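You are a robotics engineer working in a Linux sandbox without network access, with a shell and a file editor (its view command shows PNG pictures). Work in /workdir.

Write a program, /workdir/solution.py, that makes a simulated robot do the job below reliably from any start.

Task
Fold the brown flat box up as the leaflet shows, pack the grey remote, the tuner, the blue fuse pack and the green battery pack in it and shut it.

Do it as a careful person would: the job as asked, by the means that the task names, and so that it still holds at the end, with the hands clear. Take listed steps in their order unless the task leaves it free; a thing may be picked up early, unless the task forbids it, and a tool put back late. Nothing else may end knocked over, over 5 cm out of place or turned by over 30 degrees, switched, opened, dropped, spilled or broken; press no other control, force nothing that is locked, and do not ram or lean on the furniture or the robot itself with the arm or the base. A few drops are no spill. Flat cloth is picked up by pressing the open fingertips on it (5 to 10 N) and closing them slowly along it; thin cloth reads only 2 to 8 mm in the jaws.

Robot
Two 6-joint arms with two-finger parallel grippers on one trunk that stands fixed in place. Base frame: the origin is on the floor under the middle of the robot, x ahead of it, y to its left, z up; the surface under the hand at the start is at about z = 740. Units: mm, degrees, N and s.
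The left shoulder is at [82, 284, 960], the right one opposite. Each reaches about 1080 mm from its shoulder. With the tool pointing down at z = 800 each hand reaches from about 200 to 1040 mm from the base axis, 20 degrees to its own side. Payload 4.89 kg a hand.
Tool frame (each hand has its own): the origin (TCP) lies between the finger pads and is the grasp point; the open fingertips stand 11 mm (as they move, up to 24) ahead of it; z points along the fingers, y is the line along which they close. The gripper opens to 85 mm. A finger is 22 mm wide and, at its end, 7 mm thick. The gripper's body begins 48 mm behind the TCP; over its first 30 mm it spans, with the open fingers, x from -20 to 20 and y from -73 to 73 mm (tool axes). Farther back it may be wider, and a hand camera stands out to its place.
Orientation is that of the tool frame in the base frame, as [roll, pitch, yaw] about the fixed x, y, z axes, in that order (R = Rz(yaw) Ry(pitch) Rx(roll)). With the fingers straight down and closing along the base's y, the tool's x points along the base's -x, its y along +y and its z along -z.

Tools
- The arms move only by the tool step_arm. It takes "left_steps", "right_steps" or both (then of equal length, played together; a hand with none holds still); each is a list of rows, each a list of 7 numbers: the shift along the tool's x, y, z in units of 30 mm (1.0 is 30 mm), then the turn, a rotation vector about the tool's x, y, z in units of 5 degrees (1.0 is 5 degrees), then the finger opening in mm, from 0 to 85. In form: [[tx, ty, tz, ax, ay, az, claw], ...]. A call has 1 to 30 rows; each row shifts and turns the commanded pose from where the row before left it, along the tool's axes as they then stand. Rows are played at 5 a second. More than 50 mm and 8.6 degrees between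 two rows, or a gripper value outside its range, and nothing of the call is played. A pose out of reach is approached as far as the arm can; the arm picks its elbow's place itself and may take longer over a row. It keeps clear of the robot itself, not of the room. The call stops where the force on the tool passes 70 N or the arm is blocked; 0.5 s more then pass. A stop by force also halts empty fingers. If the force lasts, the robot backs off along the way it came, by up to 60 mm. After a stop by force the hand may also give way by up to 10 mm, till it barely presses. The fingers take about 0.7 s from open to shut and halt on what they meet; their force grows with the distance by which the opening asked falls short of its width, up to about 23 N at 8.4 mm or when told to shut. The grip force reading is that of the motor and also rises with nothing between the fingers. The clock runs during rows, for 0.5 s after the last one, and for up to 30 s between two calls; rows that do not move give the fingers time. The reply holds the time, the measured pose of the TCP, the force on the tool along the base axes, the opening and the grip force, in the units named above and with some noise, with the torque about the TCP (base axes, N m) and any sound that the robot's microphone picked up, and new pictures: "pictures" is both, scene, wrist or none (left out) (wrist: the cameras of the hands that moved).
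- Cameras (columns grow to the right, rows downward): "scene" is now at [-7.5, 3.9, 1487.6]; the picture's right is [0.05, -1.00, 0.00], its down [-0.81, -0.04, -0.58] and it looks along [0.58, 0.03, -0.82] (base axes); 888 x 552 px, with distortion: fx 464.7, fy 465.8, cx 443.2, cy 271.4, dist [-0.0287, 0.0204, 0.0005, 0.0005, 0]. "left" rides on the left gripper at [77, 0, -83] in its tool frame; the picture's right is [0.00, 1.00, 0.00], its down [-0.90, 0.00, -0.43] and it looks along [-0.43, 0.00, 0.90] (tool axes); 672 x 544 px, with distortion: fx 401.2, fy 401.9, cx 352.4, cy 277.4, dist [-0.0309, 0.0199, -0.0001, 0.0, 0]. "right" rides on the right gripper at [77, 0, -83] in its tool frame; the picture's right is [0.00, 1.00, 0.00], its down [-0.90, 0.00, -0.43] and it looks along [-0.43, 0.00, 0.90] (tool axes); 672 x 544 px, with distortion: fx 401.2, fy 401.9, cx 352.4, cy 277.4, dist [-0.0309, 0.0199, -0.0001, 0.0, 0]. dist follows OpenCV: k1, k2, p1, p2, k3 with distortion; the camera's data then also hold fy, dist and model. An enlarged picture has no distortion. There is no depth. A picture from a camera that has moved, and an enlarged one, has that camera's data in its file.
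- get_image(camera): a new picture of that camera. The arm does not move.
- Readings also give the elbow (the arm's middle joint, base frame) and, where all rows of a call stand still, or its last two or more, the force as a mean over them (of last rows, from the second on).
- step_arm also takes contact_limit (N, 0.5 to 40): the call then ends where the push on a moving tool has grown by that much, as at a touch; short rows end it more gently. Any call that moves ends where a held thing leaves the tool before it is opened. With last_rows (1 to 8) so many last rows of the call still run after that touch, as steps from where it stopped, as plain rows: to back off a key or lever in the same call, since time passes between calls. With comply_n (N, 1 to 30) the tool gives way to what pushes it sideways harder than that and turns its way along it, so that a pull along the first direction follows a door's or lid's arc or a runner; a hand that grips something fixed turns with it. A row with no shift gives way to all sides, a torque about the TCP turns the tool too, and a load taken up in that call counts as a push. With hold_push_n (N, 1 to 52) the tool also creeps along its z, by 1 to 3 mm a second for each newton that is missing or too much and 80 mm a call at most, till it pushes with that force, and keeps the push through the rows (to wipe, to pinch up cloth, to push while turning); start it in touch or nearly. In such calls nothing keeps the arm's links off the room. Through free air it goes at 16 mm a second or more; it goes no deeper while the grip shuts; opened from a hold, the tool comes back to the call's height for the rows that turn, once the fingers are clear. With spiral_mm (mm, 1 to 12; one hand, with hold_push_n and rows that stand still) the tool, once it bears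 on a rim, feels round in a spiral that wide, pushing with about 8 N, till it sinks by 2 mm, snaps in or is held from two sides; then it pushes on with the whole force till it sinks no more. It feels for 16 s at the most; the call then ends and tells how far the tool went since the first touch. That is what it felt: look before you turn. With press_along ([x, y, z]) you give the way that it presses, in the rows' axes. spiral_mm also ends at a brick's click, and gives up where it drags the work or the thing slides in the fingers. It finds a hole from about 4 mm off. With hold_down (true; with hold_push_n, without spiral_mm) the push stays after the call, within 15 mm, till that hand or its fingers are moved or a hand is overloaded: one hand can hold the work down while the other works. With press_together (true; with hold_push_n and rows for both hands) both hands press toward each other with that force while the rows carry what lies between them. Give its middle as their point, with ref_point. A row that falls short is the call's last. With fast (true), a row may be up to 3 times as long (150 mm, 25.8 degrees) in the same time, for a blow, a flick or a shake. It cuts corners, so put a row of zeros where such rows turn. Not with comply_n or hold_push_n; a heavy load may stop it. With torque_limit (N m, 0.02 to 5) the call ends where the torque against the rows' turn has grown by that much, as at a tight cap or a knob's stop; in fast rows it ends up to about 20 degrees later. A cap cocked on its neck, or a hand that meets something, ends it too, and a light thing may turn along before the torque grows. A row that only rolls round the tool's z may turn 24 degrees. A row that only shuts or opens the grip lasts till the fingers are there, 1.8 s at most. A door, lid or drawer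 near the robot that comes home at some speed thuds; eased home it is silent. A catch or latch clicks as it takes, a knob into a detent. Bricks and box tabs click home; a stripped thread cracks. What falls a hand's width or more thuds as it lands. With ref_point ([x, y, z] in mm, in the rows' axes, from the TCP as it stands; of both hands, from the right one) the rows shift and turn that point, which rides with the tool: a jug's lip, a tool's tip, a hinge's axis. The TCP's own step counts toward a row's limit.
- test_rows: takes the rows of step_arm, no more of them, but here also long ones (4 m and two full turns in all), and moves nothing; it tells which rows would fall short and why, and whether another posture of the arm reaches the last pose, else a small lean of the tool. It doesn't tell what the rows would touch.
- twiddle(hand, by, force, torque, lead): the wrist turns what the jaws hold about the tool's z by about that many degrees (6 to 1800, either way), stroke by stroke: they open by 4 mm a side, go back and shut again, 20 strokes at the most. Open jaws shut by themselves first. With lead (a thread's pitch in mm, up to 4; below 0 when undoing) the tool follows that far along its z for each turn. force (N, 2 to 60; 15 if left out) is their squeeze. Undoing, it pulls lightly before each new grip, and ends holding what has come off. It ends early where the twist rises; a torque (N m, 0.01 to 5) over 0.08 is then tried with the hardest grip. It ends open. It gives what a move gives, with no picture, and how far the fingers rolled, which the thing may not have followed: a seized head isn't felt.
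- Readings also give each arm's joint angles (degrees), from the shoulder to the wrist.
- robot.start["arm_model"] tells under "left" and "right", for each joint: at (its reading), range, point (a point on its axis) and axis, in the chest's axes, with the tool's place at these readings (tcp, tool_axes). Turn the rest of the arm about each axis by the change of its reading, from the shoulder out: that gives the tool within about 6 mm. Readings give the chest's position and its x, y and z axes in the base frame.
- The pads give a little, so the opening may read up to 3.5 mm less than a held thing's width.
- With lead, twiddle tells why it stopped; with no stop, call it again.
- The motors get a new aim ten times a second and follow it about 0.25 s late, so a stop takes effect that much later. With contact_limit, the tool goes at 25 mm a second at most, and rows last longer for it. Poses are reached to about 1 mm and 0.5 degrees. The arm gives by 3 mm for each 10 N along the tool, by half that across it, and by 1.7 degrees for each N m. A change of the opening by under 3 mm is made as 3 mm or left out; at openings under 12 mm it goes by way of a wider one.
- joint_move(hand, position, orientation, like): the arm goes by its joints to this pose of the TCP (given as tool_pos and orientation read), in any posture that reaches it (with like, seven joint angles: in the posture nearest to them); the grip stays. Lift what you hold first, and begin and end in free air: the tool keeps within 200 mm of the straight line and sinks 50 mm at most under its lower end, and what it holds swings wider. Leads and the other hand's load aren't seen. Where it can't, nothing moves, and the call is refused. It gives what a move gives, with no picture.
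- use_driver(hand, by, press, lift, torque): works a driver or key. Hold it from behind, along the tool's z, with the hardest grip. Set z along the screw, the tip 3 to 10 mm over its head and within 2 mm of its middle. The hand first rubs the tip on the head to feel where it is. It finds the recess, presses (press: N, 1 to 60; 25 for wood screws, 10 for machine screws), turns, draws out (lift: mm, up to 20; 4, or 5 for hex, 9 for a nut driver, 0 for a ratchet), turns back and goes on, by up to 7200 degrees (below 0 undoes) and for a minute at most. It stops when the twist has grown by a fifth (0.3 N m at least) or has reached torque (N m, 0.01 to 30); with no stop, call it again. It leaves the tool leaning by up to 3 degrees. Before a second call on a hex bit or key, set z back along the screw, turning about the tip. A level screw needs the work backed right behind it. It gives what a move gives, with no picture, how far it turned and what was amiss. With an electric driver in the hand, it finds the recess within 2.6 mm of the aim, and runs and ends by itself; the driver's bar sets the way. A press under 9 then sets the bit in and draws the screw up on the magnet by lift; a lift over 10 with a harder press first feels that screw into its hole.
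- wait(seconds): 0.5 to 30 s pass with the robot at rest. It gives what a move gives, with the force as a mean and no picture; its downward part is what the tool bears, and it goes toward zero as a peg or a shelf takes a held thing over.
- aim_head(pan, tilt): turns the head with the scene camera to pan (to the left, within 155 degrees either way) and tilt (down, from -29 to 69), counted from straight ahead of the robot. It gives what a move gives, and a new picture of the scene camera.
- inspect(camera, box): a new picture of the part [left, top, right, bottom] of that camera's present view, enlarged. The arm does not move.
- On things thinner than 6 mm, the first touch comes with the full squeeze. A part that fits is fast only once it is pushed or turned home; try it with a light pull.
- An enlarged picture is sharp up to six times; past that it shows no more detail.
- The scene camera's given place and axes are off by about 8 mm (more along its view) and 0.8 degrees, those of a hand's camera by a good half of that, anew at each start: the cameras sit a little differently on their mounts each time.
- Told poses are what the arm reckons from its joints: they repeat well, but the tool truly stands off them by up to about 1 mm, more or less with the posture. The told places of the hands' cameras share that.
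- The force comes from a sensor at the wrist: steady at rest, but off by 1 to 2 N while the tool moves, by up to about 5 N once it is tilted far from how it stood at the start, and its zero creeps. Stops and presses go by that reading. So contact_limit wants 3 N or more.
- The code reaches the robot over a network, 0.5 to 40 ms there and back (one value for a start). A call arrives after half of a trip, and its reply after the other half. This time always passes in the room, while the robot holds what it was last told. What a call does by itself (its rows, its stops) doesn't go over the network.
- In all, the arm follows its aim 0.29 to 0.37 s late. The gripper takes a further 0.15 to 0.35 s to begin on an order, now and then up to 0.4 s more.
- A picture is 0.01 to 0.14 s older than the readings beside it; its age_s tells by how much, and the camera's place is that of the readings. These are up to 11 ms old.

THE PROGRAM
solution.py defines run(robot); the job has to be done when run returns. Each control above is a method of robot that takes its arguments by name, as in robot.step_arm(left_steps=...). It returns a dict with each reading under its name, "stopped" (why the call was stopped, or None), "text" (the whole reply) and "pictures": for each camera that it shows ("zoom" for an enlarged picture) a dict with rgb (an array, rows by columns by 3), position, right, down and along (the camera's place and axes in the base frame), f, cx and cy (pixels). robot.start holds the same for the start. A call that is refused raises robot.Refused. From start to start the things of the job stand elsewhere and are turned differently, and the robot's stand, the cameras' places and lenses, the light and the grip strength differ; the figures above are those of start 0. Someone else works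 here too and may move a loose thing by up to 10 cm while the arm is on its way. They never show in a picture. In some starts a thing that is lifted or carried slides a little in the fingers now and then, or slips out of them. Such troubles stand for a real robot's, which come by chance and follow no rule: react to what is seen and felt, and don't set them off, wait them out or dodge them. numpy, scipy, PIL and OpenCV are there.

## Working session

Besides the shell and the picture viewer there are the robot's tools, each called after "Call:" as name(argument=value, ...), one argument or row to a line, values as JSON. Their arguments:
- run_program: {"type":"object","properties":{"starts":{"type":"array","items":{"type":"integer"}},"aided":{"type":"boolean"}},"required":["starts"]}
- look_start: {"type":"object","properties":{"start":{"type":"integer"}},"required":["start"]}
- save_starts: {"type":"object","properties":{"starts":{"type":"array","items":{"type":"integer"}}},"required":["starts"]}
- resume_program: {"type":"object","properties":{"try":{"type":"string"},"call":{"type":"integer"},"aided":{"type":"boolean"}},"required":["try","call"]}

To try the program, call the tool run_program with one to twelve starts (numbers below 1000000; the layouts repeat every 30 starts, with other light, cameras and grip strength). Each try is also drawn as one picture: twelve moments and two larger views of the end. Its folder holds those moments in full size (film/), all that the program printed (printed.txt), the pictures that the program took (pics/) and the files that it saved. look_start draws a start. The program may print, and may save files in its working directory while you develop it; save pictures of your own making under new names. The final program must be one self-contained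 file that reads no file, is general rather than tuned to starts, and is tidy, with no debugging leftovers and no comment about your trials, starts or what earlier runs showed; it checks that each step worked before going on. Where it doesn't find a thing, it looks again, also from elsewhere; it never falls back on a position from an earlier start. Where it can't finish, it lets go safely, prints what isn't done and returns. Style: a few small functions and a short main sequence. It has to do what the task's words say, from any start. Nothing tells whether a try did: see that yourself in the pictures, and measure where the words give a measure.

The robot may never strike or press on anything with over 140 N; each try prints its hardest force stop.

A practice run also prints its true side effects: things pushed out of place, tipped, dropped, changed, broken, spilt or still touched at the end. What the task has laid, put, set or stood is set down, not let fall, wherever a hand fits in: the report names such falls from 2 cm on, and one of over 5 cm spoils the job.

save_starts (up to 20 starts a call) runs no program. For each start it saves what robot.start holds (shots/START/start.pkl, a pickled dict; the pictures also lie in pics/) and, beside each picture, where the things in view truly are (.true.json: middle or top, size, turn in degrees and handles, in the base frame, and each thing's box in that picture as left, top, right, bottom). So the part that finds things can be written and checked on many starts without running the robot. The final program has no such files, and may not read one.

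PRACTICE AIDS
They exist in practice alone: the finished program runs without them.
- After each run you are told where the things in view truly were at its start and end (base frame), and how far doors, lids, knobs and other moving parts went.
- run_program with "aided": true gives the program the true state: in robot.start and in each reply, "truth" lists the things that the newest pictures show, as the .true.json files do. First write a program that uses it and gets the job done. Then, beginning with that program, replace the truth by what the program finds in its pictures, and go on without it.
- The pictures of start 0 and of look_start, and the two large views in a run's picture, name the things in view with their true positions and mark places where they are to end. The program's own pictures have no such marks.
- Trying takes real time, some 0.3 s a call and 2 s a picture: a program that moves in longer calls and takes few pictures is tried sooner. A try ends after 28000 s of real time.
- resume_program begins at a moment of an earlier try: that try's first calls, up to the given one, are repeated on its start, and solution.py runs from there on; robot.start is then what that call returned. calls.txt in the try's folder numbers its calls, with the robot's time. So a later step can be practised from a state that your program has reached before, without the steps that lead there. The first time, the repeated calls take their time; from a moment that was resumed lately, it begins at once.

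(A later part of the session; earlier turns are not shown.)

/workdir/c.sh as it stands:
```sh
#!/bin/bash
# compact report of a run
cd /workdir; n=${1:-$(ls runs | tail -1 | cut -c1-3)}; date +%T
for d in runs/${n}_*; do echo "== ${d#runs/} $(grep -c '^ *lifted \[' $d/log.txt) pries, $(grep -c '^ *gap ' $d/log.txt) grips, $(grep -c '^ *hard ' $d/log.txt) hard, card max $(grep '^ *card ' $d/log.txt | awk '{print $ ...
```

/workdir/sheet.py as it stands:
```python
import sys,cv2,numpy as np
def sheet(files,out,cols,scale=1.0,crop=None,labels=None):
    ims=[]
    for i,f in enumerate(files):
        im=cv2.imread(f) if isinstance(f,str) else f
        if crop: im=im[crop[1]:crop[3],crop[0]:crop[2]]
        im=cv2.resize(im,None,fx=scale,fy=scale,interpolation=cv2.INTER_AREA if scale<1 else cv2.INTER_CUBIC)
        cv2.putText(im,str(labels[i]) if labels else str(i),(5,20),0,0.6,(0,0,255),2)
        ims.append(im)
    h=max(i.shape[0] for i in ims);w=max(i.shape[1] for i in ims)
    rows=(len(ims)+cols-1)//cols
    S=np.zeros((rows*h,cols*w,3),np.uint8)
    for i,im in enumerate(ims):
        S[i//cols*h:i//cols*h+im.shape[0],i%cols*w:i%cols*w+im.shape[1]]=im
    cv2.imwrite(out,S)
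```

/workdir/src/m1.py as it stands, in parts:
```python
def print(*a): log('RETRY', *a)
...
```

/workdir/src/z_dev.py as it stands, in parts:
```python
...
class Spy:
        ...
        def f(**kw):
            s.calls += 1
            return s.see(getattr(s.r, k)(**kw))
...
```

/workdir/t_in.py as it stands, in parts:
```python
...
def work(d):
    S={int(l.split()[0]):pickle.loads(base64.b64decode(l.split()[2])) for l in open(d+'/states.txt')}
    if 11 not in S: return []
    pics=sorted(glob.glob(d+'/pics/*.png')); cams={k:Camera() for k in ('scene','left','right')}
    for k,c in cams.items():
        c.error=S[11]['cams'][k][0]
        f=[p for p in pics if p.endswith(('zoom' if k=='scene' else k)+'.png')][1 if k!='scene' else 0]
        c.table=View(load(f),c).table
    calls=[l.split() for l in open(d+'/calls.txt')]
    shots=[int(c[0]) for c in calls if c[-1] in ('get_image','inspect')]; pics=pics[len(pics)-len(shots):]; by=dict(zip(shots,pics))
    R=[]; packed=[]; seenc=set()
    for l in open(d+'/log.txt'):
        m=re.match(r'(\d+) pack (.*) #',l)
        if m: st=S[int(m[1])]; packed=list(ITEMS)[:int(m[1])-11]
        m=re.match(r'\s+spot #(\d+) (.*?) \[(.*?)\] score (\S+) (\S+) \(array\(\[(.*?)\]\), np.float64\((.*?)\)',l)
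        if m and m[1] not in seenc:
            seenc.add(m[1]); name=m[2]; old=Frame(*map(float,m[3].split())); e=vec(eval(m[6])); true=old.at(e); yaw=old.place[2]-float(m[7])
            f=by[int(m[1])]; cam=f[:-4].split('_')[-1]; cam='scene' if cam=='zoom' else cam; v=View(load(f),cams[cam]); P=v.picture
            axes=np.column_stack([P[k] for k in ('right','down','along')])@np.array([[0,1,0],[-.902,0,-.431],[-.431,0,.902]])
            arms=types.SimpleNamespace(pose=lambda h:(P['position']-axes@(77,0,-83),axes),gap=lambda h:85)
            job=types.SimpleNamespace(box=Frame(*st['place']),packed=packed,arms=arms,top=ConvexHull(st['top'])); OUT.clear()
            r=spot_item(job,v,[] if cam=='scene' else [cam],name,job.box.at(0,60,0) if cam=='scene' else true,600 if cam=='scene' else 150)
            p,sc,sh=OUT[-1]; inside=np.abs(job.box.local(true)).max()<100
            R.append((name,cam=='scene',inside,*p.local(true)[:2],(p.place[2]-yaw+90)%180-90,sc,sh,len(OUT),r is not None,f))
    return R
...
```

Call:
run_program(
  starts=[27,8,9,10,13,19,23,14],
  aided=true,
)

```text
start 27: the program ran to its end; ended at 745 s after 443 calls; force stops 0; side effects: none; picture: runs/049_start27/film.png
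truly, at the start (base frame, mm): brown flat box middle [499.0, 106.0, 741.0], turned 8.0 degrees; grey remote middle [488.0, -301.0, 749.0], turned 40.0 degrees; brown flat box inside top [498.0, 108.0, 743.0], turned 8.0 degrees; tuner middle [780.0, -316.0, 748.0], turned -57.0 degrees; blue fuse pack middle [474.0, 518.0, 751.0], turned -56.0 degrees; green battery pack middle [691.0, 375.0, 749.0], turned 108.0 degrees; brown flat box inner wall middle [522.0, -57.0, 741.0], turned to -0.0 degrees (shut 90.0, open 0.0); brown flat box wall top middle [518.0, -30.0, 741.0], turned to -0.0 degrees (shut 90.0, open 0.0); brown flat box front wall middle [514.0, -3.0, 741.0], turned to -0.0 degrees (shut 90.0, open 0.0); brown flat box right front ear middle [639.0, 13.0, 741.0], turned to -0.0 degrees (shut 90.0, open 0.0); brown flat box left front ear middle [390.0, -23.0, 741.0], turned to -0.0 degrees (shut 90.0, open 0.0); leaflet middle [819.0, -18.0, 873.0], turned -91.0 degrees; brown flat box right lid wing middle [582.0, 340.0, 741.0], turned to 0.0 degrees (shut 90.0, open 0.0); brown flat box right side middle [623.0, 124.0, 741.0], turned to 0.0 degrees (shut 90.0, open 0.0); brown flat box right back ear middle [607.0, 233.0, 741.0], turned to 0.0 degrees (shut 90.0, open 0.0); brown flat box left side middle [374.0, 89.0, 741.0], turned to 0.0 degrees (shut 90.0, open 0.0)
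truly, at the end (base frame, mm): brown flat box middle [534.0, 87.0, 741.0], turned 7.0 degrees; grey remote middle [584.0, 105.0, 752.0], turned -175.0 degrees; brown flat box inside top [534.0, 89.0, 743.0], turned 7.0 degrees; tuner middle [510.0, 53.0, 751.0], turned -83.0 degrees; blue fuse pack middle [475.0, 123.0, 754.0], turned -84.0 degrees; green battery pack middle [526.0, 128.0, 752.0], turned 97.0 degrees; brown flat box right back ear middle [598.0, 179.0, 766.0], turned to 89.4 degrees (shut 90.0, open 0.0); brown flat box back wall middle [523.0, 174.0, 766.0], turned to 87.4 degrees (shut 90.0, open 0.0); brown flat box lid middle [533.0, 94.0, 789.0], turned to 92.9 degrees (shut 90.0, open 0.0); brown flat box left back ear middle [450.0, 161.0, 766.0], turned to 89.4 degrees (shut 90.0, open 0.0); brown flat box right lid wing middle [629.0, 103.0, 771.0], turned to 93.7 degrees (shut 90.0, open 0.0); brown flat box right side middle [635.0, 100.0, 766.0], turned to 89.2 degrees (shut 90.0, open 0.0); brown flat box left lid wing middle [437.0, 79.0, 770.0], turned to 89.6 degrees (shut 90.0, open 0.0); brown flat box left side middle [433.0, 74.0, 766.0], turned to 89.2 degrees (shut 90.0, open 0.0); brown flat box wall top middle [545.0, 4.0, 790.0], turned to 89.0 degrees (shut 90.0, open 0.0); brown flat box lid flap middle [544.0, 13.0, 769.0], turned to 86.7 degrees (shut 90.0, open 0.0)
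truly, parts that move: brown flat box inner wall turns from 90 (shut) to 0 (open) degrees: -0 at the start, -0 to 127.7 on the way, 90.1 at the end; brown flat box wall top turns from 90 (shut) to 0 (open) degrees: -0 at the start, -0 to 90.7 on the way, 89 at the end; brown flat box front wall turns from 90 (shut) to 0 (open) degrees: -0 at the start, -0 to 91.8 on the way, 89.4 at the end; brown flat box right front ear turns from 90 (shut) to 0 (open) degrees: -0 at the start, -44.6 to 148.1 on the way, 89.6 at the end; brown flat box left front ear turns from 90 (shut) to 0 (open) degrees: -0 at the start, -57.3 to 146.2 on the way, 89.6 at the end; brown flat box right lid wing turns from 90 (shut) to 0 (open) degrees: 0 at the start, 0 to 167.4 on the way, 93.7 at the end; brown flat box right side turns from 90 (shut) to 0 (open) degrees: 0 at the start, 0 to 150.7 on the way, 89.2 at the end; brown flat box right back ear turns from 90 (shut) to 0 (open) degrees: 0 at the start, -44.6 to 170.8 on the way, 89.4 at the end

start 8: the program ran to its end; ended at 763 s after 440 calls; force stops 0; side effects: none; picture: runs/049_start8/film.png
truly, at the start (base frame, mm): brown flat box middle [684.0, -26.0, 741.0], turned 7.0 degrees; grey remote middle [778.0, -354.0, 749.0], turned 101.0 degrees; brown flat box inside top [684.0, -25.0, 743.0], turned 7.0 degrees; tuner middle [570.0, -444.0, 748.0], turned 98.0 degrees; blue fuse pack middle [625.0, 383.0, 751.0], turned 152.0 degrees; green battery pack middle [779.0, 371.0, 749.0], turned -43.0 degrees; brown flat box left lid wing middle [543.0, 177.0, 741.0], turned to 0.0 degrees (shut 90.0, open 0.0); brown flat box left front ear middle [574.0, -153.0, 741.0], turned to -0.0 degrees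 (shut 90.0, open 0.0); brown flat box lid flap middle [646.0, 289.0, 741.0], turned to 0.0 degrees (shut 90.0, open 0.0); brown flat box lid middle [658.0, 188.0, 741.0], turned to 0.0 degrees (shut 90.0, open 0.0); brown flat box left back ear middle [546.0, 68.0, 741.0], turned to 0.0 degrees (shut 90.0, open 0.0); brown flat box inner wall middle [705.0, -190.0, 741.0], turned to -0.0 degrees (shut 90.0, open 0.0); brown flat box wall top middle [701.0, -163.0, 741.0], turned to -0.0 degrees (shut 90.0, open 0.0); brown flat box front wall middle [698.0, -136.0, 741.0], turned to -0.0 degrees (shut 90.0, open 0.0); brown flat box back wall middle [671.0, 84.0, 741.0], turned to -0.0 degrees (shut 90.0, open 0.0); brown flat box left side middle [560.0, -42.0, 741.0], turned to 0.0 degrees (shut 90.0, open 0.0)
truly, at the end (base frame, mm): brown flat box middle [683.0, -35.0, 741.0], turned 5.0 degrees; grey remote middle [733.0, -21.0, 752.0], turned -176.0 degrees; brown flat box inside top [683.0, -33.0, 743.0], turned 5.0 degrees; tuner middle [648.0, -69.0, 751.0], turned 95.0 degrees; blue fuse pack middle [624.0, 1.0, 754.0], turned 94.0 degrees; green battery pack middle [676.0, 7.0, 752.0], turned -85.0 degrees; brown flat box wall top middle [690.0, -118.0, 789.0], turned to 91.4 degrees (shut 90.0, open 0.0); brown flat box left front ear middle [618.0, -124.0, 766.0], turned to 89.6 degrees (shut 90.0, open 0.0); brown flat box front wall middle [690.0, -122.0, 766.0], turned to 89.4 degrees (shut 90.0, open 0.0); brown flat box lid flap middle [689.0, -110.0, 769.0], turned to 86.7 degrees (shut 90.0, open 0.0); brown flat box inner wall middle [690.0, -115.0, 766.0], turned to 87.7 degrees (shut 90.0, open 0.0); brown flat box right front ear middle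 [762.0, -112.0, 766.0], turned to 89.6 degrees (shut 90.0, open 0.0); brown flat box left lid wing middle [586.0, -39.0, 771.0], turned to 89.6 degrees (shut 90.0, open 0.0); brown flat box left side middle [581.0, -44.0, 766.0], turned to 89.5 degrees (shut 90.0, open 0.0); brown flat box left back ear middle [601.0, 42.0, 766.0], turned to 89.4 degrees (shut 90.0, open 0.0); brown flat box back wall middle [675.0, 52.0, 766.0], turned to 87.4 degrees (shut 90.0, open 0.0)
truly, parts that move: brown flat box left lid wing turns from 90 (shut) to 0 (open) degrees: 0 at the start, 0 to 167.6 on the way, 89.6 at the end; brown flat box left front ear turns from 90 (shut) to 0 (open) degrees: -0 at the start, -61.6 to 146 on the way, 89.6 at the end; brown flat box lid flap turns from 90 (shut) to 0 (open) degrees: 0 at the start, 0 to 99.9 on the way, 86.7 at the end; brown flat box lid turns from 90 (shut) to 0 (open) degrees: 0 at the start, -1.5 to 92.9 on the way, 92.9 at the end; brown flat box left back ear turns from 90 (shut) to 0 (open) degrees: 0 at the start, -61.6 to 172 on the way, 89.4 at the end; brown flat box inner wall turns from 90 (shut) to 0 (open) degrees: -0 at the start, -0 to 123.5 on the way, 87.7 at the end; brown flat box wall top turns from 90 (shut) to 0 (open) degrees: -0 at the start, -0 to 92.9 on the way, 91.4 at the end; brown flat box front wall turns from 90 (shut) to 0 (open) degrees: -0 at the start, -0 to 92 on the way, 89.4 at the end

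start 9: the program ran to its end; ended at 745 s after 433 calls; force stops 0; side effects: none; picture: runs/049_start9/film.png
truly, at the start (base frame, mm): brown flat box middle [566.0, 48.0, 741.0], turned -7.0 degrees; grey remote middle [540.0, -284.0, 749.0], turned -11.0 degrees; brown flat box inside top [566.0, 50.0, 743.0], turned -7.0 degrees; tuner middle [426.0, -215.0, 748.0], turned -19.0 degrees; blue fuse pack middle [670.0, 461.0, 751.0], turned -38.0 degrees; green battery pack middle [538.0, 440.0, 749.0], turned 80.0 degrees; brown flat box inner wall middle [547.0, -116.0, 741.0], turned to -0.0 degrees (shut 90.0, open 0.0); brown flat box wall top middle [550.0, -89.0, 741.0], turned to -0.0 degrees (shut 90.0, open 0.0); brown flat box front wall middle [553.0, -62.0, 741.0], turned to -0.0 degrees (shut 90.0, open 0.0); brown flat box lid flap middle [602.0, 363.0, 741.0], turned to 0.0 degrees (shut 90.0, open 0.0); brown flat box left front ear middle [429.0, -49.0, 741.0], turned to -0.0 degrees (shut 90.0, open 0.0); brown flat box right front ear middle [678.0, -78.0, 741.0], turned to -0.0 degrees (shut 90.0, open 0.0); brown flat box lid middle [591.0, 263.0, 741.0], turned to 0.0 degrees (shut 90.0, open 0.0); brown flat box right lid wing middle [706.0, 253.0, 741.0], turned to 0.0 degrees (shut 90.0, open 0.0); brown flat box left side middle [441.0, 62.0, 741.0], turned to 0.0 degrees (shut 90.0, open 0.0); brown flat box right side middle [691.0, 34.0, 741.0], turned to 0.0 degrees (shut 90.0, open 0.0)
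truly, at the end (base frame, mm): brown flat box middle [550.0, 39.0, 741.0], turned -8.0 degrees; grey remote middle [601.0, 41.0, 752.0], turned -10.0 degrees; brown flat box inside top [550.0, 40.0, 743.0], turned -8.0 degrees; tuner middle [519.0, 13.0, 751.0], turned -98.0 degrees; blue fuse pack middle [501.0, 87.0, 754.0], turned -99.0 degrees; green battery pack middle [552.0, 78.0, 752.0], turned 82.0 degrees; brown flat box back wall middle [562.0, 126.0, 766.0], turned to 87.4 degrees (shut 90.0, open 0.0); brown flat box left back ear middle [487.0, 131.0, 766.0], turned to 89.4 degrees (shut 90.0, open 0.0); brown flat box right back ear middle [635.0, 111.0, 766.0], turned to 89.4 degrees (shut 90.0, open 0.0); leaflet middle [846.0, 148.0, 873.0], turned -90.0 degrees; brown flat box lid middle [551.0, 46.0, 789.0], turned to 93.0 degrees (shut 90.0, open 0.0); brown flat box wall top middle [539.0, -44.0, 790.0], turned to 89.5 degrees (shut 90.0, open 0.0); brown flat box front wall middle [538.0, -47.0, 766.0], turned to 89.4 degrees (shut 90.0, open 0.0); brown flat box inner wall middle [539.0, -40.0, 766.0], turned to 89.7 degrees (shut 90.0, open 0.0); brown flat box lid flap middle [540.0, -36.0, 769.0], turned to 86.6 degrees (shut 90.0, open 0.0); brown flat box left lid wing middle [454.0, 56.0, 770.0], turned to 89.5 degrees (shut 90.0, open 0.0)
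truly, parts that move: brown flat box inner wall turns from 90 (shut) to 0 (open) degrees: -0 at the start, -0 to 125.9 on the way, 89.7 at the end; brown flat box wall top turns from 90 (shut) to 0 (open) degrees: -0 at the start, -0 to 91.3 on the way, 89.5 at the end; brown flat box front wall turns from 90 (shut) to 0 (open) degrees: -0 at the start, -0 to 91.8 on the way, 89.4 at the end; brown flat box lid flap turns from 90 (shut) to 0 (open) degrees: 0 at the start, 0 to 103.1 on the way, 86.6 at the end; brown flat box left front ear turns from 90 (shut) to 0 (open) degrees: -0 at the start, -58.2 to 148 on the way, 89.6 at the end; brown flat box right front ear turns from 90 (shut) to 0 (open) degrees: -0 at the start, -41.8 to 146 on the way, 89.6 at the end; brown flat box lid turns from 90 (shut) to 0 (open) degrees: 0 at the start, -1.9 to 93 on the way, 93 at the end; brown flat box right lid wing turns from 90 (shut) to 0 (open) degrees: 0 at the start, 0 to 165.4 on the way, 93.5 at the end

start 10: the program ran to its end; ended at 818 s after 507 calls; force stops 0; side effects: fuse pack broken; picture: runs/049_start10/film.png
truly, at the start (base frame, mm): brown flat box middle [649.0, -123.0, 741.0], turned 0.0 degrees; grey remote middle [646.0, -440.0, 749.0], turned -153.0 degrees; brown flat box inside top [649.0, -122.0, 743.0], turned 0.0 degrees; tuner middle [824.0, -387.0, 748.0], turned -107.0 degrees; blue fuse pack middle [603.0, 263.0, 751.0], turned 31.0 degrees; green battery pack middle [519.0, 283.0, 749.0], turned 73.0 degrees; brown flat box lid flap middle [650.0, 194.0, 741.0], turned to 0.0 degrees (shut 90.0, open 0.0); brown flat box lid middle [650.0, 93.0, 741.0], turned to 0.0 degrees (shut 90.0, open 0.0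); brown flat box right lid wing middle [765.0, 95.0, 741.0], turned to 0.0 degrees (shut 90.0, open 0.0); brown flat box inner wall middle [648.0, -288.0, 741.0], turned to -0.0 degrees (shut 90.0, open 0.0); brown flat box wall top middle [648.0, -262.0, 741.0], turned to -0.0 degrees (shut 90.0, open 0.0); brown flat box left front ear middle [522.0, -235.0, 741.0], turned to -0.0 degrees (shut 90.0, open 0.0); brown flat box left lid wing middle [534.0, 97.0, 741.0], turned to 0.0 degrees (shut 90.0, open 0.0); brown flat box front wall middle [648.0, -234.0, 741.0], turned to -0.0 degrees (shut 90.0, open 0.0); brown flat box back wall middle [649.0, -13.0, 741.0], turned to -0.0 degrees (shut 90.0, open 0.0); brown flat box right back ear middle [775.0, -14.0, 741.0], turned to 0.0 degrees (shut 90.0, open 0.0)
truly, at the end (base frame, mm): brown flat box middle [649.0, -143.0, 741.0], turned -1.0 degrees; grey remote middle [699.0, -135.0, 752.0], turned 179.0 degrees; brown flat box inside top [649.0, -141.0, 743.0], turned -1.0 degrees; tuner middle [623.0, -173.0, 751.0], turned -91.0 degrees; blue fuse pack middle [620.0, 231.0, 751.0], turned 26.0 degrees; green battery pack middle [519.0, 283.0, 749.0], turned 73.0 degrees; brown flat box wall top middle [648.0, -226.0, 790.0], turned to 90.3 degrees (shut 90.0, open 0.0); brown flat box front wall middle [648.0, -230.0, 766.0], turned to 89.4 degrees (shut 90.0, open 0.0); brown flat box inner wall middle [648.0, -223.0, 766.0], turned to 88.9 degrees (shut 90.0, open 0.0); brown flat box left side middle [548.0, -141.0, 766.0], turned to 89.4 degrees (shut 90.0, open 0.0); brown flat box lid flap middle [656.0, 170.0, 754.0], turned to 37.5 degrees (shut 90.0, open 0.0); brown flat box right side middle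 [751.0, -145.0, 766.0], turned to 89.3 degrees (shut 90.0, open 0.0); brown flat box left lid wing middle [558.0, 79.0, 761.0], turned to 93.8 degrees (shut 90.0, open 0.0); brown flat box left back ear middle [576.0, -61.0, 766.0], turned to 96.5 degrees (shut 90.0, open 0.0); brown flat box lid middle [654.0, 73.0, 743.0], turned to -2.4 degrees (shut 90.0, open 0.0); black plug middle [564.0, 631.0, 746.0], turned -180.0 degrees
truly, parts that move: brown flat box lid flap turns from 90 (shut) to 0 (open) degrees: 0 at the start, 0 to 94.1 on the way, 37.5 at the end; brown flat box lid turns from 90 (shut) to 0 (open) degrees: 0 at the start, -2.4 to 0.5 on the way, -2.4 at the end; brown flat box right lid wing turns from 90 (shut) to 0 (open) degrees: 0 at the start, 0 to 165.9 on the way, 93.8 at the end; brown flat box inner wall turns from 90 (shut) to 0 (open) degrees: -0 at the start, -0 to 125.7 on the way, 88.9 at the end; brown flat box wall top turns from 90 (shut) to 0 (open) degrees: -0 at the start, -0 to 91.9 on the way, 90.3 at the end; brown flat box left front ear turns from 90 (shut) to 0 (open) degrees: -0 at the start, -67 to 146.1 on the way, 89.6 at the end; brown flat box left lid wing turns from 90 (shut) to 0 (open) degrees: 0 at the start, 0 to 165.7 on the way, 93.8 at the end; brown flat box front wall turns from 90 (shut) to 0 (open) degrees: -0 at the start, -0 to 91.8 on the way, 89.4 at the end

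start 13: the program ran to its end; ended at 742 s after 412 calls; force stops 0; side effects: none; picture: runs/049_start13/film.png
truly, at the start (base frame, mm): brown flat box middle [603.0, 15.0, 741.0], turned 17.0 degrees; grey remote middle [865.0, -232.0, 749.0], turned 165.0 degrees; brown flat box inside top [603.0, 17.0, 743.0], turned 17.0 degrees; tuner middle [590.0, -300.0, 748.0], turned 167.0 degrees; blue fuse pack middle [585.0, 467.0, 751.0], turned -2.0 degrees; green battery pack middle [512.0, 404.0, 749.0], turned -98.0 degrees; brown flat box inner wall middle [651.0, -143.0, 741.0], turned to -0.0 degrees (shut 90.0, open 0.0); brown flat box wall top middle [643.0, -117.0, 741.0], turned to -0.0 degrees (shut 90.0, open 0.0); brown flat box right lid wing middle [650.0, 259.0, 741.0], turned to 0.0 degrees (shut 90.0, open 0.0); brown flat box lid flap middle [512.0, 319.0, 741.0], turned to 0.0 degrees (shut 90.0, open 0.0); brown flat box front wall middle [635.0, -91.0, 741.0], turned to -0.0 degrees (shut 90.0, open 0.0); brown flat box left front ear middle [515.0, -128.0, 741.0], turned to -0.0 degrees (shut 90.0, open 0.0); brown flat box lid middle [541.0, 222.0, 741.0], turned to -0.0 degrees (shut 90.0, open 0.0); brown flat box right front ear middle [756.0, -56.0, 741.0], turned to -0.0 degrees (shut 90.0, open 0.0); brown flat box right back ear middle [691.0, 157.0, 741.0], turned to 0.0 degrees (shut 90.0, open 0.0); brown flat box back wall middle [571.0, 121.0, 741.0], turned to -0.0 degrees (shut 90.0, open 0.0)
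truly, at the end (base frame, mm): brown flat box middle [605.0, 7.0, 741.0], turned 16.0 degrees; grey remote middle [651.0, 28.0, 752.0], turned -165.0 degrees; brown flat box inside top [604.0, 8.0, 743.0], turned 16.0 degrees; tuner middle [576.0, -35.0, 751.0], turned 106.0 degrees; blue fuse pack middle [541.0, 28.0, 754.0], turned -75.0 degrees; green battery pack middle [590.0, 45.0, 752.0], turned -74.0 degrees; brown flat box wall top middle [628.0, -74.0, 789.0], turned to 90.9 degrees (shut 90.0, open 0.0); brown flat box right back ear middle [654.0, 107.0, 766.0], turned to 89.4 degrees (shut 90.0, open 0.0); brown flat box left front ear middle [558.0, -94.0, 766.0], turned to 89.6 degrees (shut 90.0, open 0.0); brown flat box back wall middle [581.0, 91.0, 766.0], turned to 87.4 degrees (shut 90.0, open 0.0); brown flat box front wall middle [629.0, -77.0, 766.0], turned to 89.4 degrees (shut 90.0, open 0.0); brown flat box inner wall middle [627.0, -70.0, 766.0], turned to 88.3 degrees (shut 90.0, open 0.0); brown flat box lid flap middle [626.0, -66.0, 769.0], turned to 86.8 degrees (shut 90.0, open 0.0); brown flat box left back ear middle [510.0, 66.0, 766.0], turned to 89.4 degrees (shut 90.0, open 0.0); brown flat box lid middle [603.0, 13.0, 789.0], turned to 92.8 degrees (shut 90.0, open 0.0); brown flat box right front ear middle [698.0, -54.0, 766.0], turned to 89.6 degrees (shut 90.0, open 0.0)
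truly, parts that move: brown flat box inner wall turns from 90 (shut) to 0 (open) degrees: -0 at the start, -0 to 123.6 on the way, 88.3 at the end; brown flat box wall top turns from 90 (shut) to 0 (open) degrees: -0 at the start, -0 to 92.4 on the way, 90.9 at the end; brown flat box right lid wing turns from 90 (shut) to 0 (open) degrees: 0 at the start, 0 to 167.7 on the way, 95 at the end; brown flat box lid flap turns from 90 (shut) to 0 (open) degrees: 0 at the start, 0 to 102.4 on the way, 86.8 at the end; brown flat box front wall turns from 90 (shut) to 0 (open) degrees: -0 at the start, -0.1 to 91.8 on the way, 89.4 at the end; brown flat box left front ear turns from 90 (shut) to 0 (open) degrees: -0 at the start, -53 to 145.4 on the way, 89.6 at the end; brown flat box lid turns from 90 (shut) to 0 (open) degrees: -0 at the start, -1.9 to 92.8 on the way, 92.8 at the end; brown flat box right front ear turns from 90 (shut) to 0 (open) degrees: -0 at the start, -43.1 to 146.8 on the way, 89.6 at the end

start 19: the program ran to its end; ended at 741 s after 426 calls; force stops 0; side effects: none; picture: runs/049_start19/film.png
truly, at the start (base frame, mm): brown flat box middle [571.0, 65.0, 741.0], turned 18.0 degrees; grey remote middle [485.0, -342.0, 749.0], turned 10.0 degrees; brown flat box inside top [571.0, 66.0, 743.0], turned 18.0 degrees; tuner middle [633.0, -288.0, 748.0], turned 29.0 degrees; blue fuse pack middle [814.0, 473.0, 751.0], turned 155.0 degrees; green battery pack middle [465.0, 514.0, 749.0], turned -130.0 degrees; brown flat box left front ear middle [487.0, -81.0, 741.0], turned to -0.0 degrees (shut 90.0, open 0.0); brown flat box inner wall middle [623.0, -92.0, 741.0], turned to -0.0 degrees (shut 90.0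, open 0.0); brown flat box right lid wing middle [613.0, 309.0, 741.0], turned to 0.0 degrees (shut 90.0, open 0.0); brown flat box wall top middle [615.0, -66.0, 741.0], turned to -0.0 degrees (shut 90.0, open 0.0); brown flat box lid middle [504.0, 270.0, 741.0], turned to -0.0 degrees (shut 90.0, open 0.0); brown flat box front wall middle [606.0, -40.0, 741.0], turned to -0.0 degrees (shut 90.0, open 0.0); brown flat box right back ear middle [656.0, 209.0, 741.0], turned to 0.0 degrees (shut 90.0, open 0.0); brown flat box back wall middle [537.0, 170.0, 741.0], turned to -0.0 degrees (shut 90.0, open 0.0); brown flat box lid flap middle [473.0, 366.0, 741.0], turned to 0.0 degrees (shut 90.0, open 0.0); brown flat box left side middle [452.0, 26.0, 741.0], turned to 0.0 degrees (shut 90.0, open 0.0)
truly, at the end (base frame, mm): brown flat box middle [575.0, 56.0, 741.0], turned 18.0 degrees; grey remote middle [621.0, 81.0, 752.0], turned 15.0 degrees; brown flat box inside top [575.0, 58.0, 743.0], turned 18.0 degrees; tuner middle [557.0, 18.0, 751.0], turned -72.0 degrees; blue fuse pack middle [510.0, 80.0, 754.0], turned 106.0 degrees; green battery pack middle [560.0, 95.0, 752.0], turned 107.0 degrees; brown flat box right back ear middle [621.0, 159.0, 766.0], turned to 89.4 degrees (shut 90.0, open 0.0); brown flat box back wall middle [549.0, 140.0, 766.0], turned to 87.4 degrees (shut 90.0, open 0.0); brown flat box left back ear middle [479.0, 113.0, 766.0], turned to 89.5 degrees (shut 90.0, open 0.0); brown flat box lid middle [573.0, 63.0, 789.0], turned to 93.0 degrees (shut 90.0, open 0.0); brown flat box right lid wing middle [665.0, 89.0, 770.0], turned to 95.1 degrees (shut 90.0, open 0.0); brown flat box right side middle [672.0, 87.0,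 766.0], turned to 89.3 degrees (shut 90.0, open 0.0); brown flat box wall top middle [601.0, -23.0, 790.0], turned to 90.2 degrees (shut 90.0, open 0.0); brown flat box left front ear middle [531.0, -45.0, 766.0], turned to 89.6 degrees (shut 90.0, open 0.0); brown flat box front wall middle [602.0, -26.0, 766.0], turned to 89.4 degrees (shut 90.0, open 0.0); brown flat box inner wall middle [599.0, -20.0, 766.0], turned to 88.9 degrees (shut 90.0, open 0.0)
truly, parts that move: brown flat box left front ear turns from 90 (shut) to 0 (open) degrees: -0 at the start, -59.5 to 147 on the way, 89.6 at the end; brown flat box inner wall turns from 90 (shut) to 0 (open) degrees: -0 at the start, -0 to 121.8 on the way, 88.9 at the end; brown flat box right lid wing turns from 90 (shut) to 0 (open) degrees: 0 at the start, 0 to 169.3 on the way, 95.1 at the end; brown flat box wall top turns from 90 (shut) to 0 (open) degrees: -0 at the start, -0 to 91.8 on the way, 90.2 at the end; brown flat box lid turns from 90 (shut) to 0 (open) degrees: -0 at the start, -1.9 to 93 on the way, 93 at the end; brown flat box front wall turns from 90 (shut) to 0 (open) degrees: -0 at the start, -0.1 to 91.7 on the way, 89.4 at the end; brown flat box right back ear turns from 90 (shut) to 0 (open) degrees: 0 at the start, -46.6 to 169.9 on the way, 89.4 at the end; brown flat box back wall turns from 90 (shut) to 0 (open) degrees: -0 at the start, -1.5 to 90.7 on the way, 87.4 at the end

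start 23: the program ran to its end; ended at 709 s after 423 calls; force stops 0; side effects: none; picture: runs/049_start23/film.png
truly, at the start (base frame, mm): brown flat box middle [616.0, -154.0, 741.0], turned -7.0 degrees; grey remote middle [571.0, -422.0, 749.0], turned 76.0 degrees; brown flat box inside top [617.0, -152.0, 743.0], turned -7.0 degrees; tuner middle [832.0, -361.0, 748.0], turned -53.0 degrees; blue fuse pack middle [546.0, 240.0, 751.0], turned 54.0 degrees; green battery pack middle [629.0, 363.0, 749.0], turned 179.0 degrees; brown flat box left lid wing middle [528.0, 78.0, 741.0], turned to 0.0 degrees (shut 90.0, open 0.0); brown flat box inner wall middle [597.0, -318.0, 741.0], turned to -0.0 degrees (shut 90.0, open 0.0); brown flat box wall top middle [600.0, -291.0, 741.0], turned to -0.0 degrees (shut 90.0, open 0.0); brown flat box front wall middle [603.0, -264.0, 741.0], turned to -0.0 degrees (shut 90.0, open 0.0); brown flat box left front ear middle [478.0, -250.0, 741.0], turned to -0.0 degrees (shut 90.0, open 0.0); brown flat box lid flap middle [654.0, 161.0, 741.0], turned to 0.0 degrees (shut 90.0, open 0.0); brown flat box lid middle [642.0, 61.0, 741.0], turned to 0.0 degrees (shut 90.0, open 0.0); brown flat box left back ear middle [505.0, -29.0, 741.0], turned to 0.0 degrees (shut 90.0, open 0.0); brown flat box left side middle [492.0, -139.0, 741.0], turned to 0.0 degrees (shut 90.0, open 0.0); brown flat box right front ear middle [728.0, -280.0, 741.0], turned to -0.0 degrees (shut 90.0, open 0.0)
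truly, at the end (base frame, mm): brown flat box middle [615.0, -164.0, 741.0], turned -8.0 degrees; grey remote middle [665.0, -167.0, 752.0], turned 171.0 degrees; brown flat box inside top [615.0, -163.0, 743.0], turned -8.0 degrees; tuner middle [585.0, -192.0, 751.0], turned -99.0 degrees; blue fuse pack middle [565.0, -114.0, 754.0], turned -100.0 degrees; green battery pack middle [617.0, -124.0, 752.0], turned 82.0 degrees; brown flat box wall top middle [603.0, -247.0, 790.0], turned to 90.6 degrees (shut 90.0, open 0.0); brown flat box front wall middle [602.0, -250.0, 766.0], turned to 89.4 degrees (shut 90.0, open 0.0); brown flat box lid flap middle [604.0, -239.0, 769.0], turned to 86.7 degrees (shut 90.0, open 0.0); brown flat box inner wall middle [603.0, -243.0, 766.0], turned to 88.6 degrees (shut 90.0, open 0.0); brown flat box left front ear middle [531.0, -236.0, 766.0], turned to 89.6 degrees (shut 90.0, open 0.0); brown flat box right front ear middle [674.0, -257.0, 766.0], turned to 89.6 degrees (shut 90.0, open 0.0); brown flat box lid middle [616.0, -157.0, 789.0], turned to 92.9 degrees (shut 90.0, open 0.0); brown flat box left lid wing middle [519.0, -146.0, 770.0], turned to 89.3 degrees (shut 90.0, open 0.0); brown flat box left side middle [514.0, -150.0, 766.0], turned to 89.4 degrees (shut 90.0, open 0.0); brown flat box right lid wing middle [710.0, -174.0, 770.0], turned to 93.4 degrees (shut 90.0, open 0.0)
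truly, parts that move: brown flat box left lid wing turns from 90 (shut) to 0 (open) degrees: 0 at the start, 0 to 168.4 on the way, 89.3 at the end; brown flat box inner wall turns from 90 (shut) to 0 (open) degrees: -0 at the start, -0 to 123.4 on the way, 88.6 at the end; brown flat box wall top turns from 90 (shut) to 0 (open) degrees: -0 at the start, -0 to 92.1 on the way, 90.6 at the end; brown flat box front wall turns from 90 (shut) to 0 (open) degrees: -0 at the start, -0 to 92.1 on the way, 89.4 at the end; brown flat box left front ear turns from 90 (shut) to 0 (open) degrees: -0 at the start, -53.8 to 147.3 on the way, 89.6 at the end; brown flat box lid flap turns from 90 (shut) to 0 (open) degrees: 0 at the start, 0 to 99.5 on the way, 86.7 at the end; brown flat box lid turns from 90 (shut) to 0 (open) degrees: 0 at the start, -1.9 to 92.9 on the way, 92.9 at the end; brown flat box left back ear turns from 90 (shut) to 0 (open) degrees: 0 at the start, -53.8 to 172 on the way, 89.4 at the end

start 14: the program ran to its end; ended at 707 s after 415 calls; force stops 0; side effects: none; picture: runs/049_start14/film.png
truly, at the start (base frame, mm): brown flat box middle [547.0, -154.0, 741.0], turned -14.0 degrees; grey remote middle [556.0, -422.0, 749.0], turned 137.0 degrees; brown flat box inside top [547.0, -153.0, 743.0], turned -14.0 degrees; tuner middle [715.0, -453.0, 748.0], turned 105.0 degrees; blue fuse pack middle [783.0, 264.0, 751.0], turned -81.0 degrees; green battery pack middle [595.0, 293.0, 749.0], turned 21.0 degrees; brown flat box lid flap middle [622.0, 154.0, 741.0], turned to 0.0 degrees (shut 90.0, open 0.0); brown flat box inner wall middle [508.0, -315.0, 741.0], turned to -0.0 degrees (shut 90.0, open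 0.0); brown flat box wall top middle [514.0, -289.0, 741.0], turned to -0.0 degrees (shut 90.0, open 0.0); brown flat box front wall middle [521.0, -262.0, 741.0], turned to -0.0 degrees (shut 90.0, open 0.0); brown flat box left front ear middle [398.0, -234.0, 741.0], turned to -0.0 degrees (shut 90.0, open 0.0); brown flat box lid middle [598.0, 56.0, 741.0], turned to 0.0 degrees (shut 90.0, open 0.0); brown flat box right lid wing middle [711.0, 31.0, 741.0], turned to 0.0 degrees (shut 90.0, open 0.0); brown flat box right front ear middle [642.0, -293.0, 741.0], turned to -0.0 degrees (shut 90.0, open 0.0); brown flat box left lid wing middle [487.0, 86.0, 741.0], turned to 0.0 degrees (shut 90.0, open 0.0); brown flat box left side middle [425.0, -125.0, 741.0], turned to 0.0 degrees (shut 90.0, open 0.0)
truly, at the end (base frame, mm): brown flat box middle [543.0, -165.0, 741.0], turned -15.0 degrees; grey remote middle [592.0, -161.0, 752.0], turned 165.0 degrees; brown flat box inside top [544.0, -163.0, 743.0], turned -15.0 degrees; tuner middle [499.0, -185.0, 751.0], turned 75.0 degrees; blue fuse pack middle [499.0, -110.0, 754.0], turned -106.0 degrees; green battery pack middle [550.0, -121.0, 752.0], turned -106.0 degrees; brown flat box wall top middle [522.0, -245.0, 789.0], turned to 91.5 degrees (shut 90.0, open 0.0); brown flat box right front ear middle [592.0, -264.0, 766.0], turned to 89.6 degrees (shut 90.0, open 0.0); brown flat box front wall middle [521.0, -249.0, 766.0], turned to 89.4 degrees (shut 90.0, open 0.0); brown flat box lid flap middle [524.0, -237.0, 768.0], turned to 86.5 degrees (shut 90.0, open 0.0); brown flat box inner wall middle [523.0, -242.0, 766.0], turned to 87.7 degrees (shut 90.0, open 0.0); brown flat box lid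 middle [545.0, -158.0, 789.0], turned to 93.1 degrees (shut 90.0, open 0.0); brown flat box right lid wing middle [637.0, -185.0, 770.0], turned to 93.8 degrees (shut 90.0, open 0.0); brown flat box right side middle [641.0, -191.0, 766.0], turned to 89.5 degrees (shut 90.0, open 0.0); brown flat box left front ear middle [452.0, -227.0, 766.0], turned to 89.6 degrees (shut 90.0, open 0.0); brown flat box left lid wing middle [450.0, -136.0, 770.0], turned to 89.6 degrees (shut 90.0, open 0.0)
truly, parts that move: brown flat box lid flap turns from 90 (shut) to 0 (open) degrees: 0 at the start, 0 to 106.3 on the way, 86.5 at the end; brown flat box inner wall turns from 90 (shut) to 0 (open) degrees: -0 at the start, -0 to 125.2 on the way, 87.7 at the end; brown flat box wall top turns from 90 (shut) to 0 (open) degrees: -0 at the start, -0 to 92.9 on the way, 91.5 at the end; brown flat box front wall turns from 90 (shut) to 0 (open) degrees: -0 at the start, -0.1 to 92.3 on the way, 89.4 at the end; brown flat box left front ear turns from 90 (shut) to 0 (open) degrees: -0 at the start, -38.3 to 150 on the way, 89.6 at the end; brown flat box lid turns from 90 (shut) to 0 (open) degrees: 0 at the start, -2 to 93.1 on the way, 93.1 at the end; brown flat box right lid wing turns from 90 (shut) to 0 (open) degrees: 0 at the start, 0 to 167.8 on the way, 93.8 at the end; brown flat box right front ear turns from 90 (shut) to 0 (open) degrees: -0 at the start, -41.3 to 144.2 on the way, 89.6 at the end
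```

```bash
cd /workdir && ./c.sh
```

```text
00:22:22
== 049_start10 7 pries, 17 grips, 2 hard, card max 0.14, last 0.0, share min 0.49, 
RETRY Trying again: the blue fuse pack does not lie at its place in the box.
RETRY Trying again: the blue fuse pack does not lie at its place in the box.
FAILED the blue fuse pack does not lie at its place in the box
== 049_start13 6 pries, 4 grips, 2 hard, card max 0.09, last 0.0, share min 0.39, done 741.7
== 049_start14 6 pries, 4 grips, 2 hard, card max 0.06, last 0.0, share min 0.43, done 707.3
== 049_start19 6 pries, 5 grips, 2 hard, card max 0.13, last 0.0, share min 0.34, done 741.2
== 049_start23 6 pries, 4 grips, 2 hard, card max 0.1, last 0.0, share min 0.42, done 708.7
== 049_start27 6 pries, 4 grips, 2 hard, card max 0.1, last 0.0, share min 0.44, done 745.1
== 049_start8 6 pries, 6 grips, 2 hard, card max 0.12, last 0.0, share min 0.42, done 763.2
RETRY Trying again: the wing is not between the fingers.
== 049_start9 6 pries, 4 grips, 2 hard, card max 0.11, last 0.0, share min 0.43, done 745.5
```

```bash
cd /workdir; sed -n '/^10 fold_flap/,/^11 pack/p' runs/049_start10/log.txt | sed 's/np.float64//; s/array//; s/  */ /g' | cut -c1-130; sed -n '/^13 pack/,/RETRY/p' runs/049_start10/log.txt | sed 's/np.float64//; s/array//; s/blue fuse pack//; s/  */ /g' | cut -c1-120; echo; sed -n '/^15 shut/,/RETRY/p' runs/049_start8/log.txt | sed 's/  */ /g' | cut -c1-150; python3 -c "
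from sheet import sheet
import glob
z=sorted(glob.glob('runs/049_start10/pics/*left.png'))
print([f[-12:-9] for f in z])
"
```

```text
10 fold_flap #311 t=521.5
 seen #313 [ 648.3 -130. -1.2] err [-0.7 1. -0.2] share 0.63 0.64 score 0.86 bawa=5 Lbaea=97 Lliwi=94 Lsi=89 Rbaea=95 Rliwi=94 Rsi
 seen #319 [ 650.3 -129.6 -1. ] err [1.3 1.4 0. ] share 0.44 0.49 score 0.64 bawa=4 inwa=89 Lbaea=97 Lliwi=94 Lsi=89 Rbaea=95 Rliw
 edge 0.4 [ 0.3 -1.6 0.5] [ 1.2 19.9 3.3] 5.4
 lifted [-1.4 14.5 14.7]
 top [ 0.7 4.5 -1.5]
 card 215 0.0
11 pack grey remote #340 t=562.9
13 pack #378 t=626.4
 seen #381 [ 648.4 -130.1 -1.2] err [-0.6 0.9 -0.2] share 0.83 0.84 score 0.83 frwa=89 inwa=89 Lfrea=90 Lliwi=94 Lsi=89 
 spot #382 [603.9 261.9 31.8] score 0.72 0.43 (([-0.2, 1.4, 11. ]), (0.8), 382, 0)
 spot #384 [604.2 263.9 30.3] score 0.91 0.81 (([-1.5, -0.2, 11. ]), (-0.7), 384, 0)
 TEXT 639.5 heard: crack
 gap 29.6
 spot #391 [605.2 261.8 29.9] score 0.79 0.52 (([-1.3, 2.2, 11. ]), (-0.1), 391, 0)
 gap 27.4
 spot #398 [606.6 258.5 29.1] score 0.7 0.55 (([-1. , 3.5, 11. ]), (-0.9), 398, 0)
 gap 27.4
 spot #405 [608.6 254.9 28.8] score 0.72 0.55 (([-1.3, 3.1, 11. ]), (-0.2), 405, 0)
 gap 27.4
 spot #412 [609.8 251.8 28.2] score 0.71 0.52 (([-1.4, 3.2, 11. ]), (-0.8), 412, 0)
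 gap 27.0
 spot #419 [611.7 249.1 27.8] score 0.7 0.5 (([-1. , 3.8, 11. ]), (-0.2), 419, 0)
RETRY Trying again: the does not lie at its place in the box.

15 shut #404 t=684.9
 seen #406 [680.1 -32.3 5.7] err [-0.9 0.7 -0.3] share 0.75 0.79 score 0.69 bawa=5 Lbaea=97 Lfrea=90 Lliwi=95 Lsi=90 lifl=48 Rbaea=95 Rliwi=94 Rsi=90
RETRY Trying again: the wing is not between the fingers.
['000', '007', '011', '074', '110', '133', '155', '186', '319', '354', '385', '432', '439', '446', '454', '461', '468', '476', '484', '491', '498', '506', '513', '521', '528', '536', '543', '550', '557']
```

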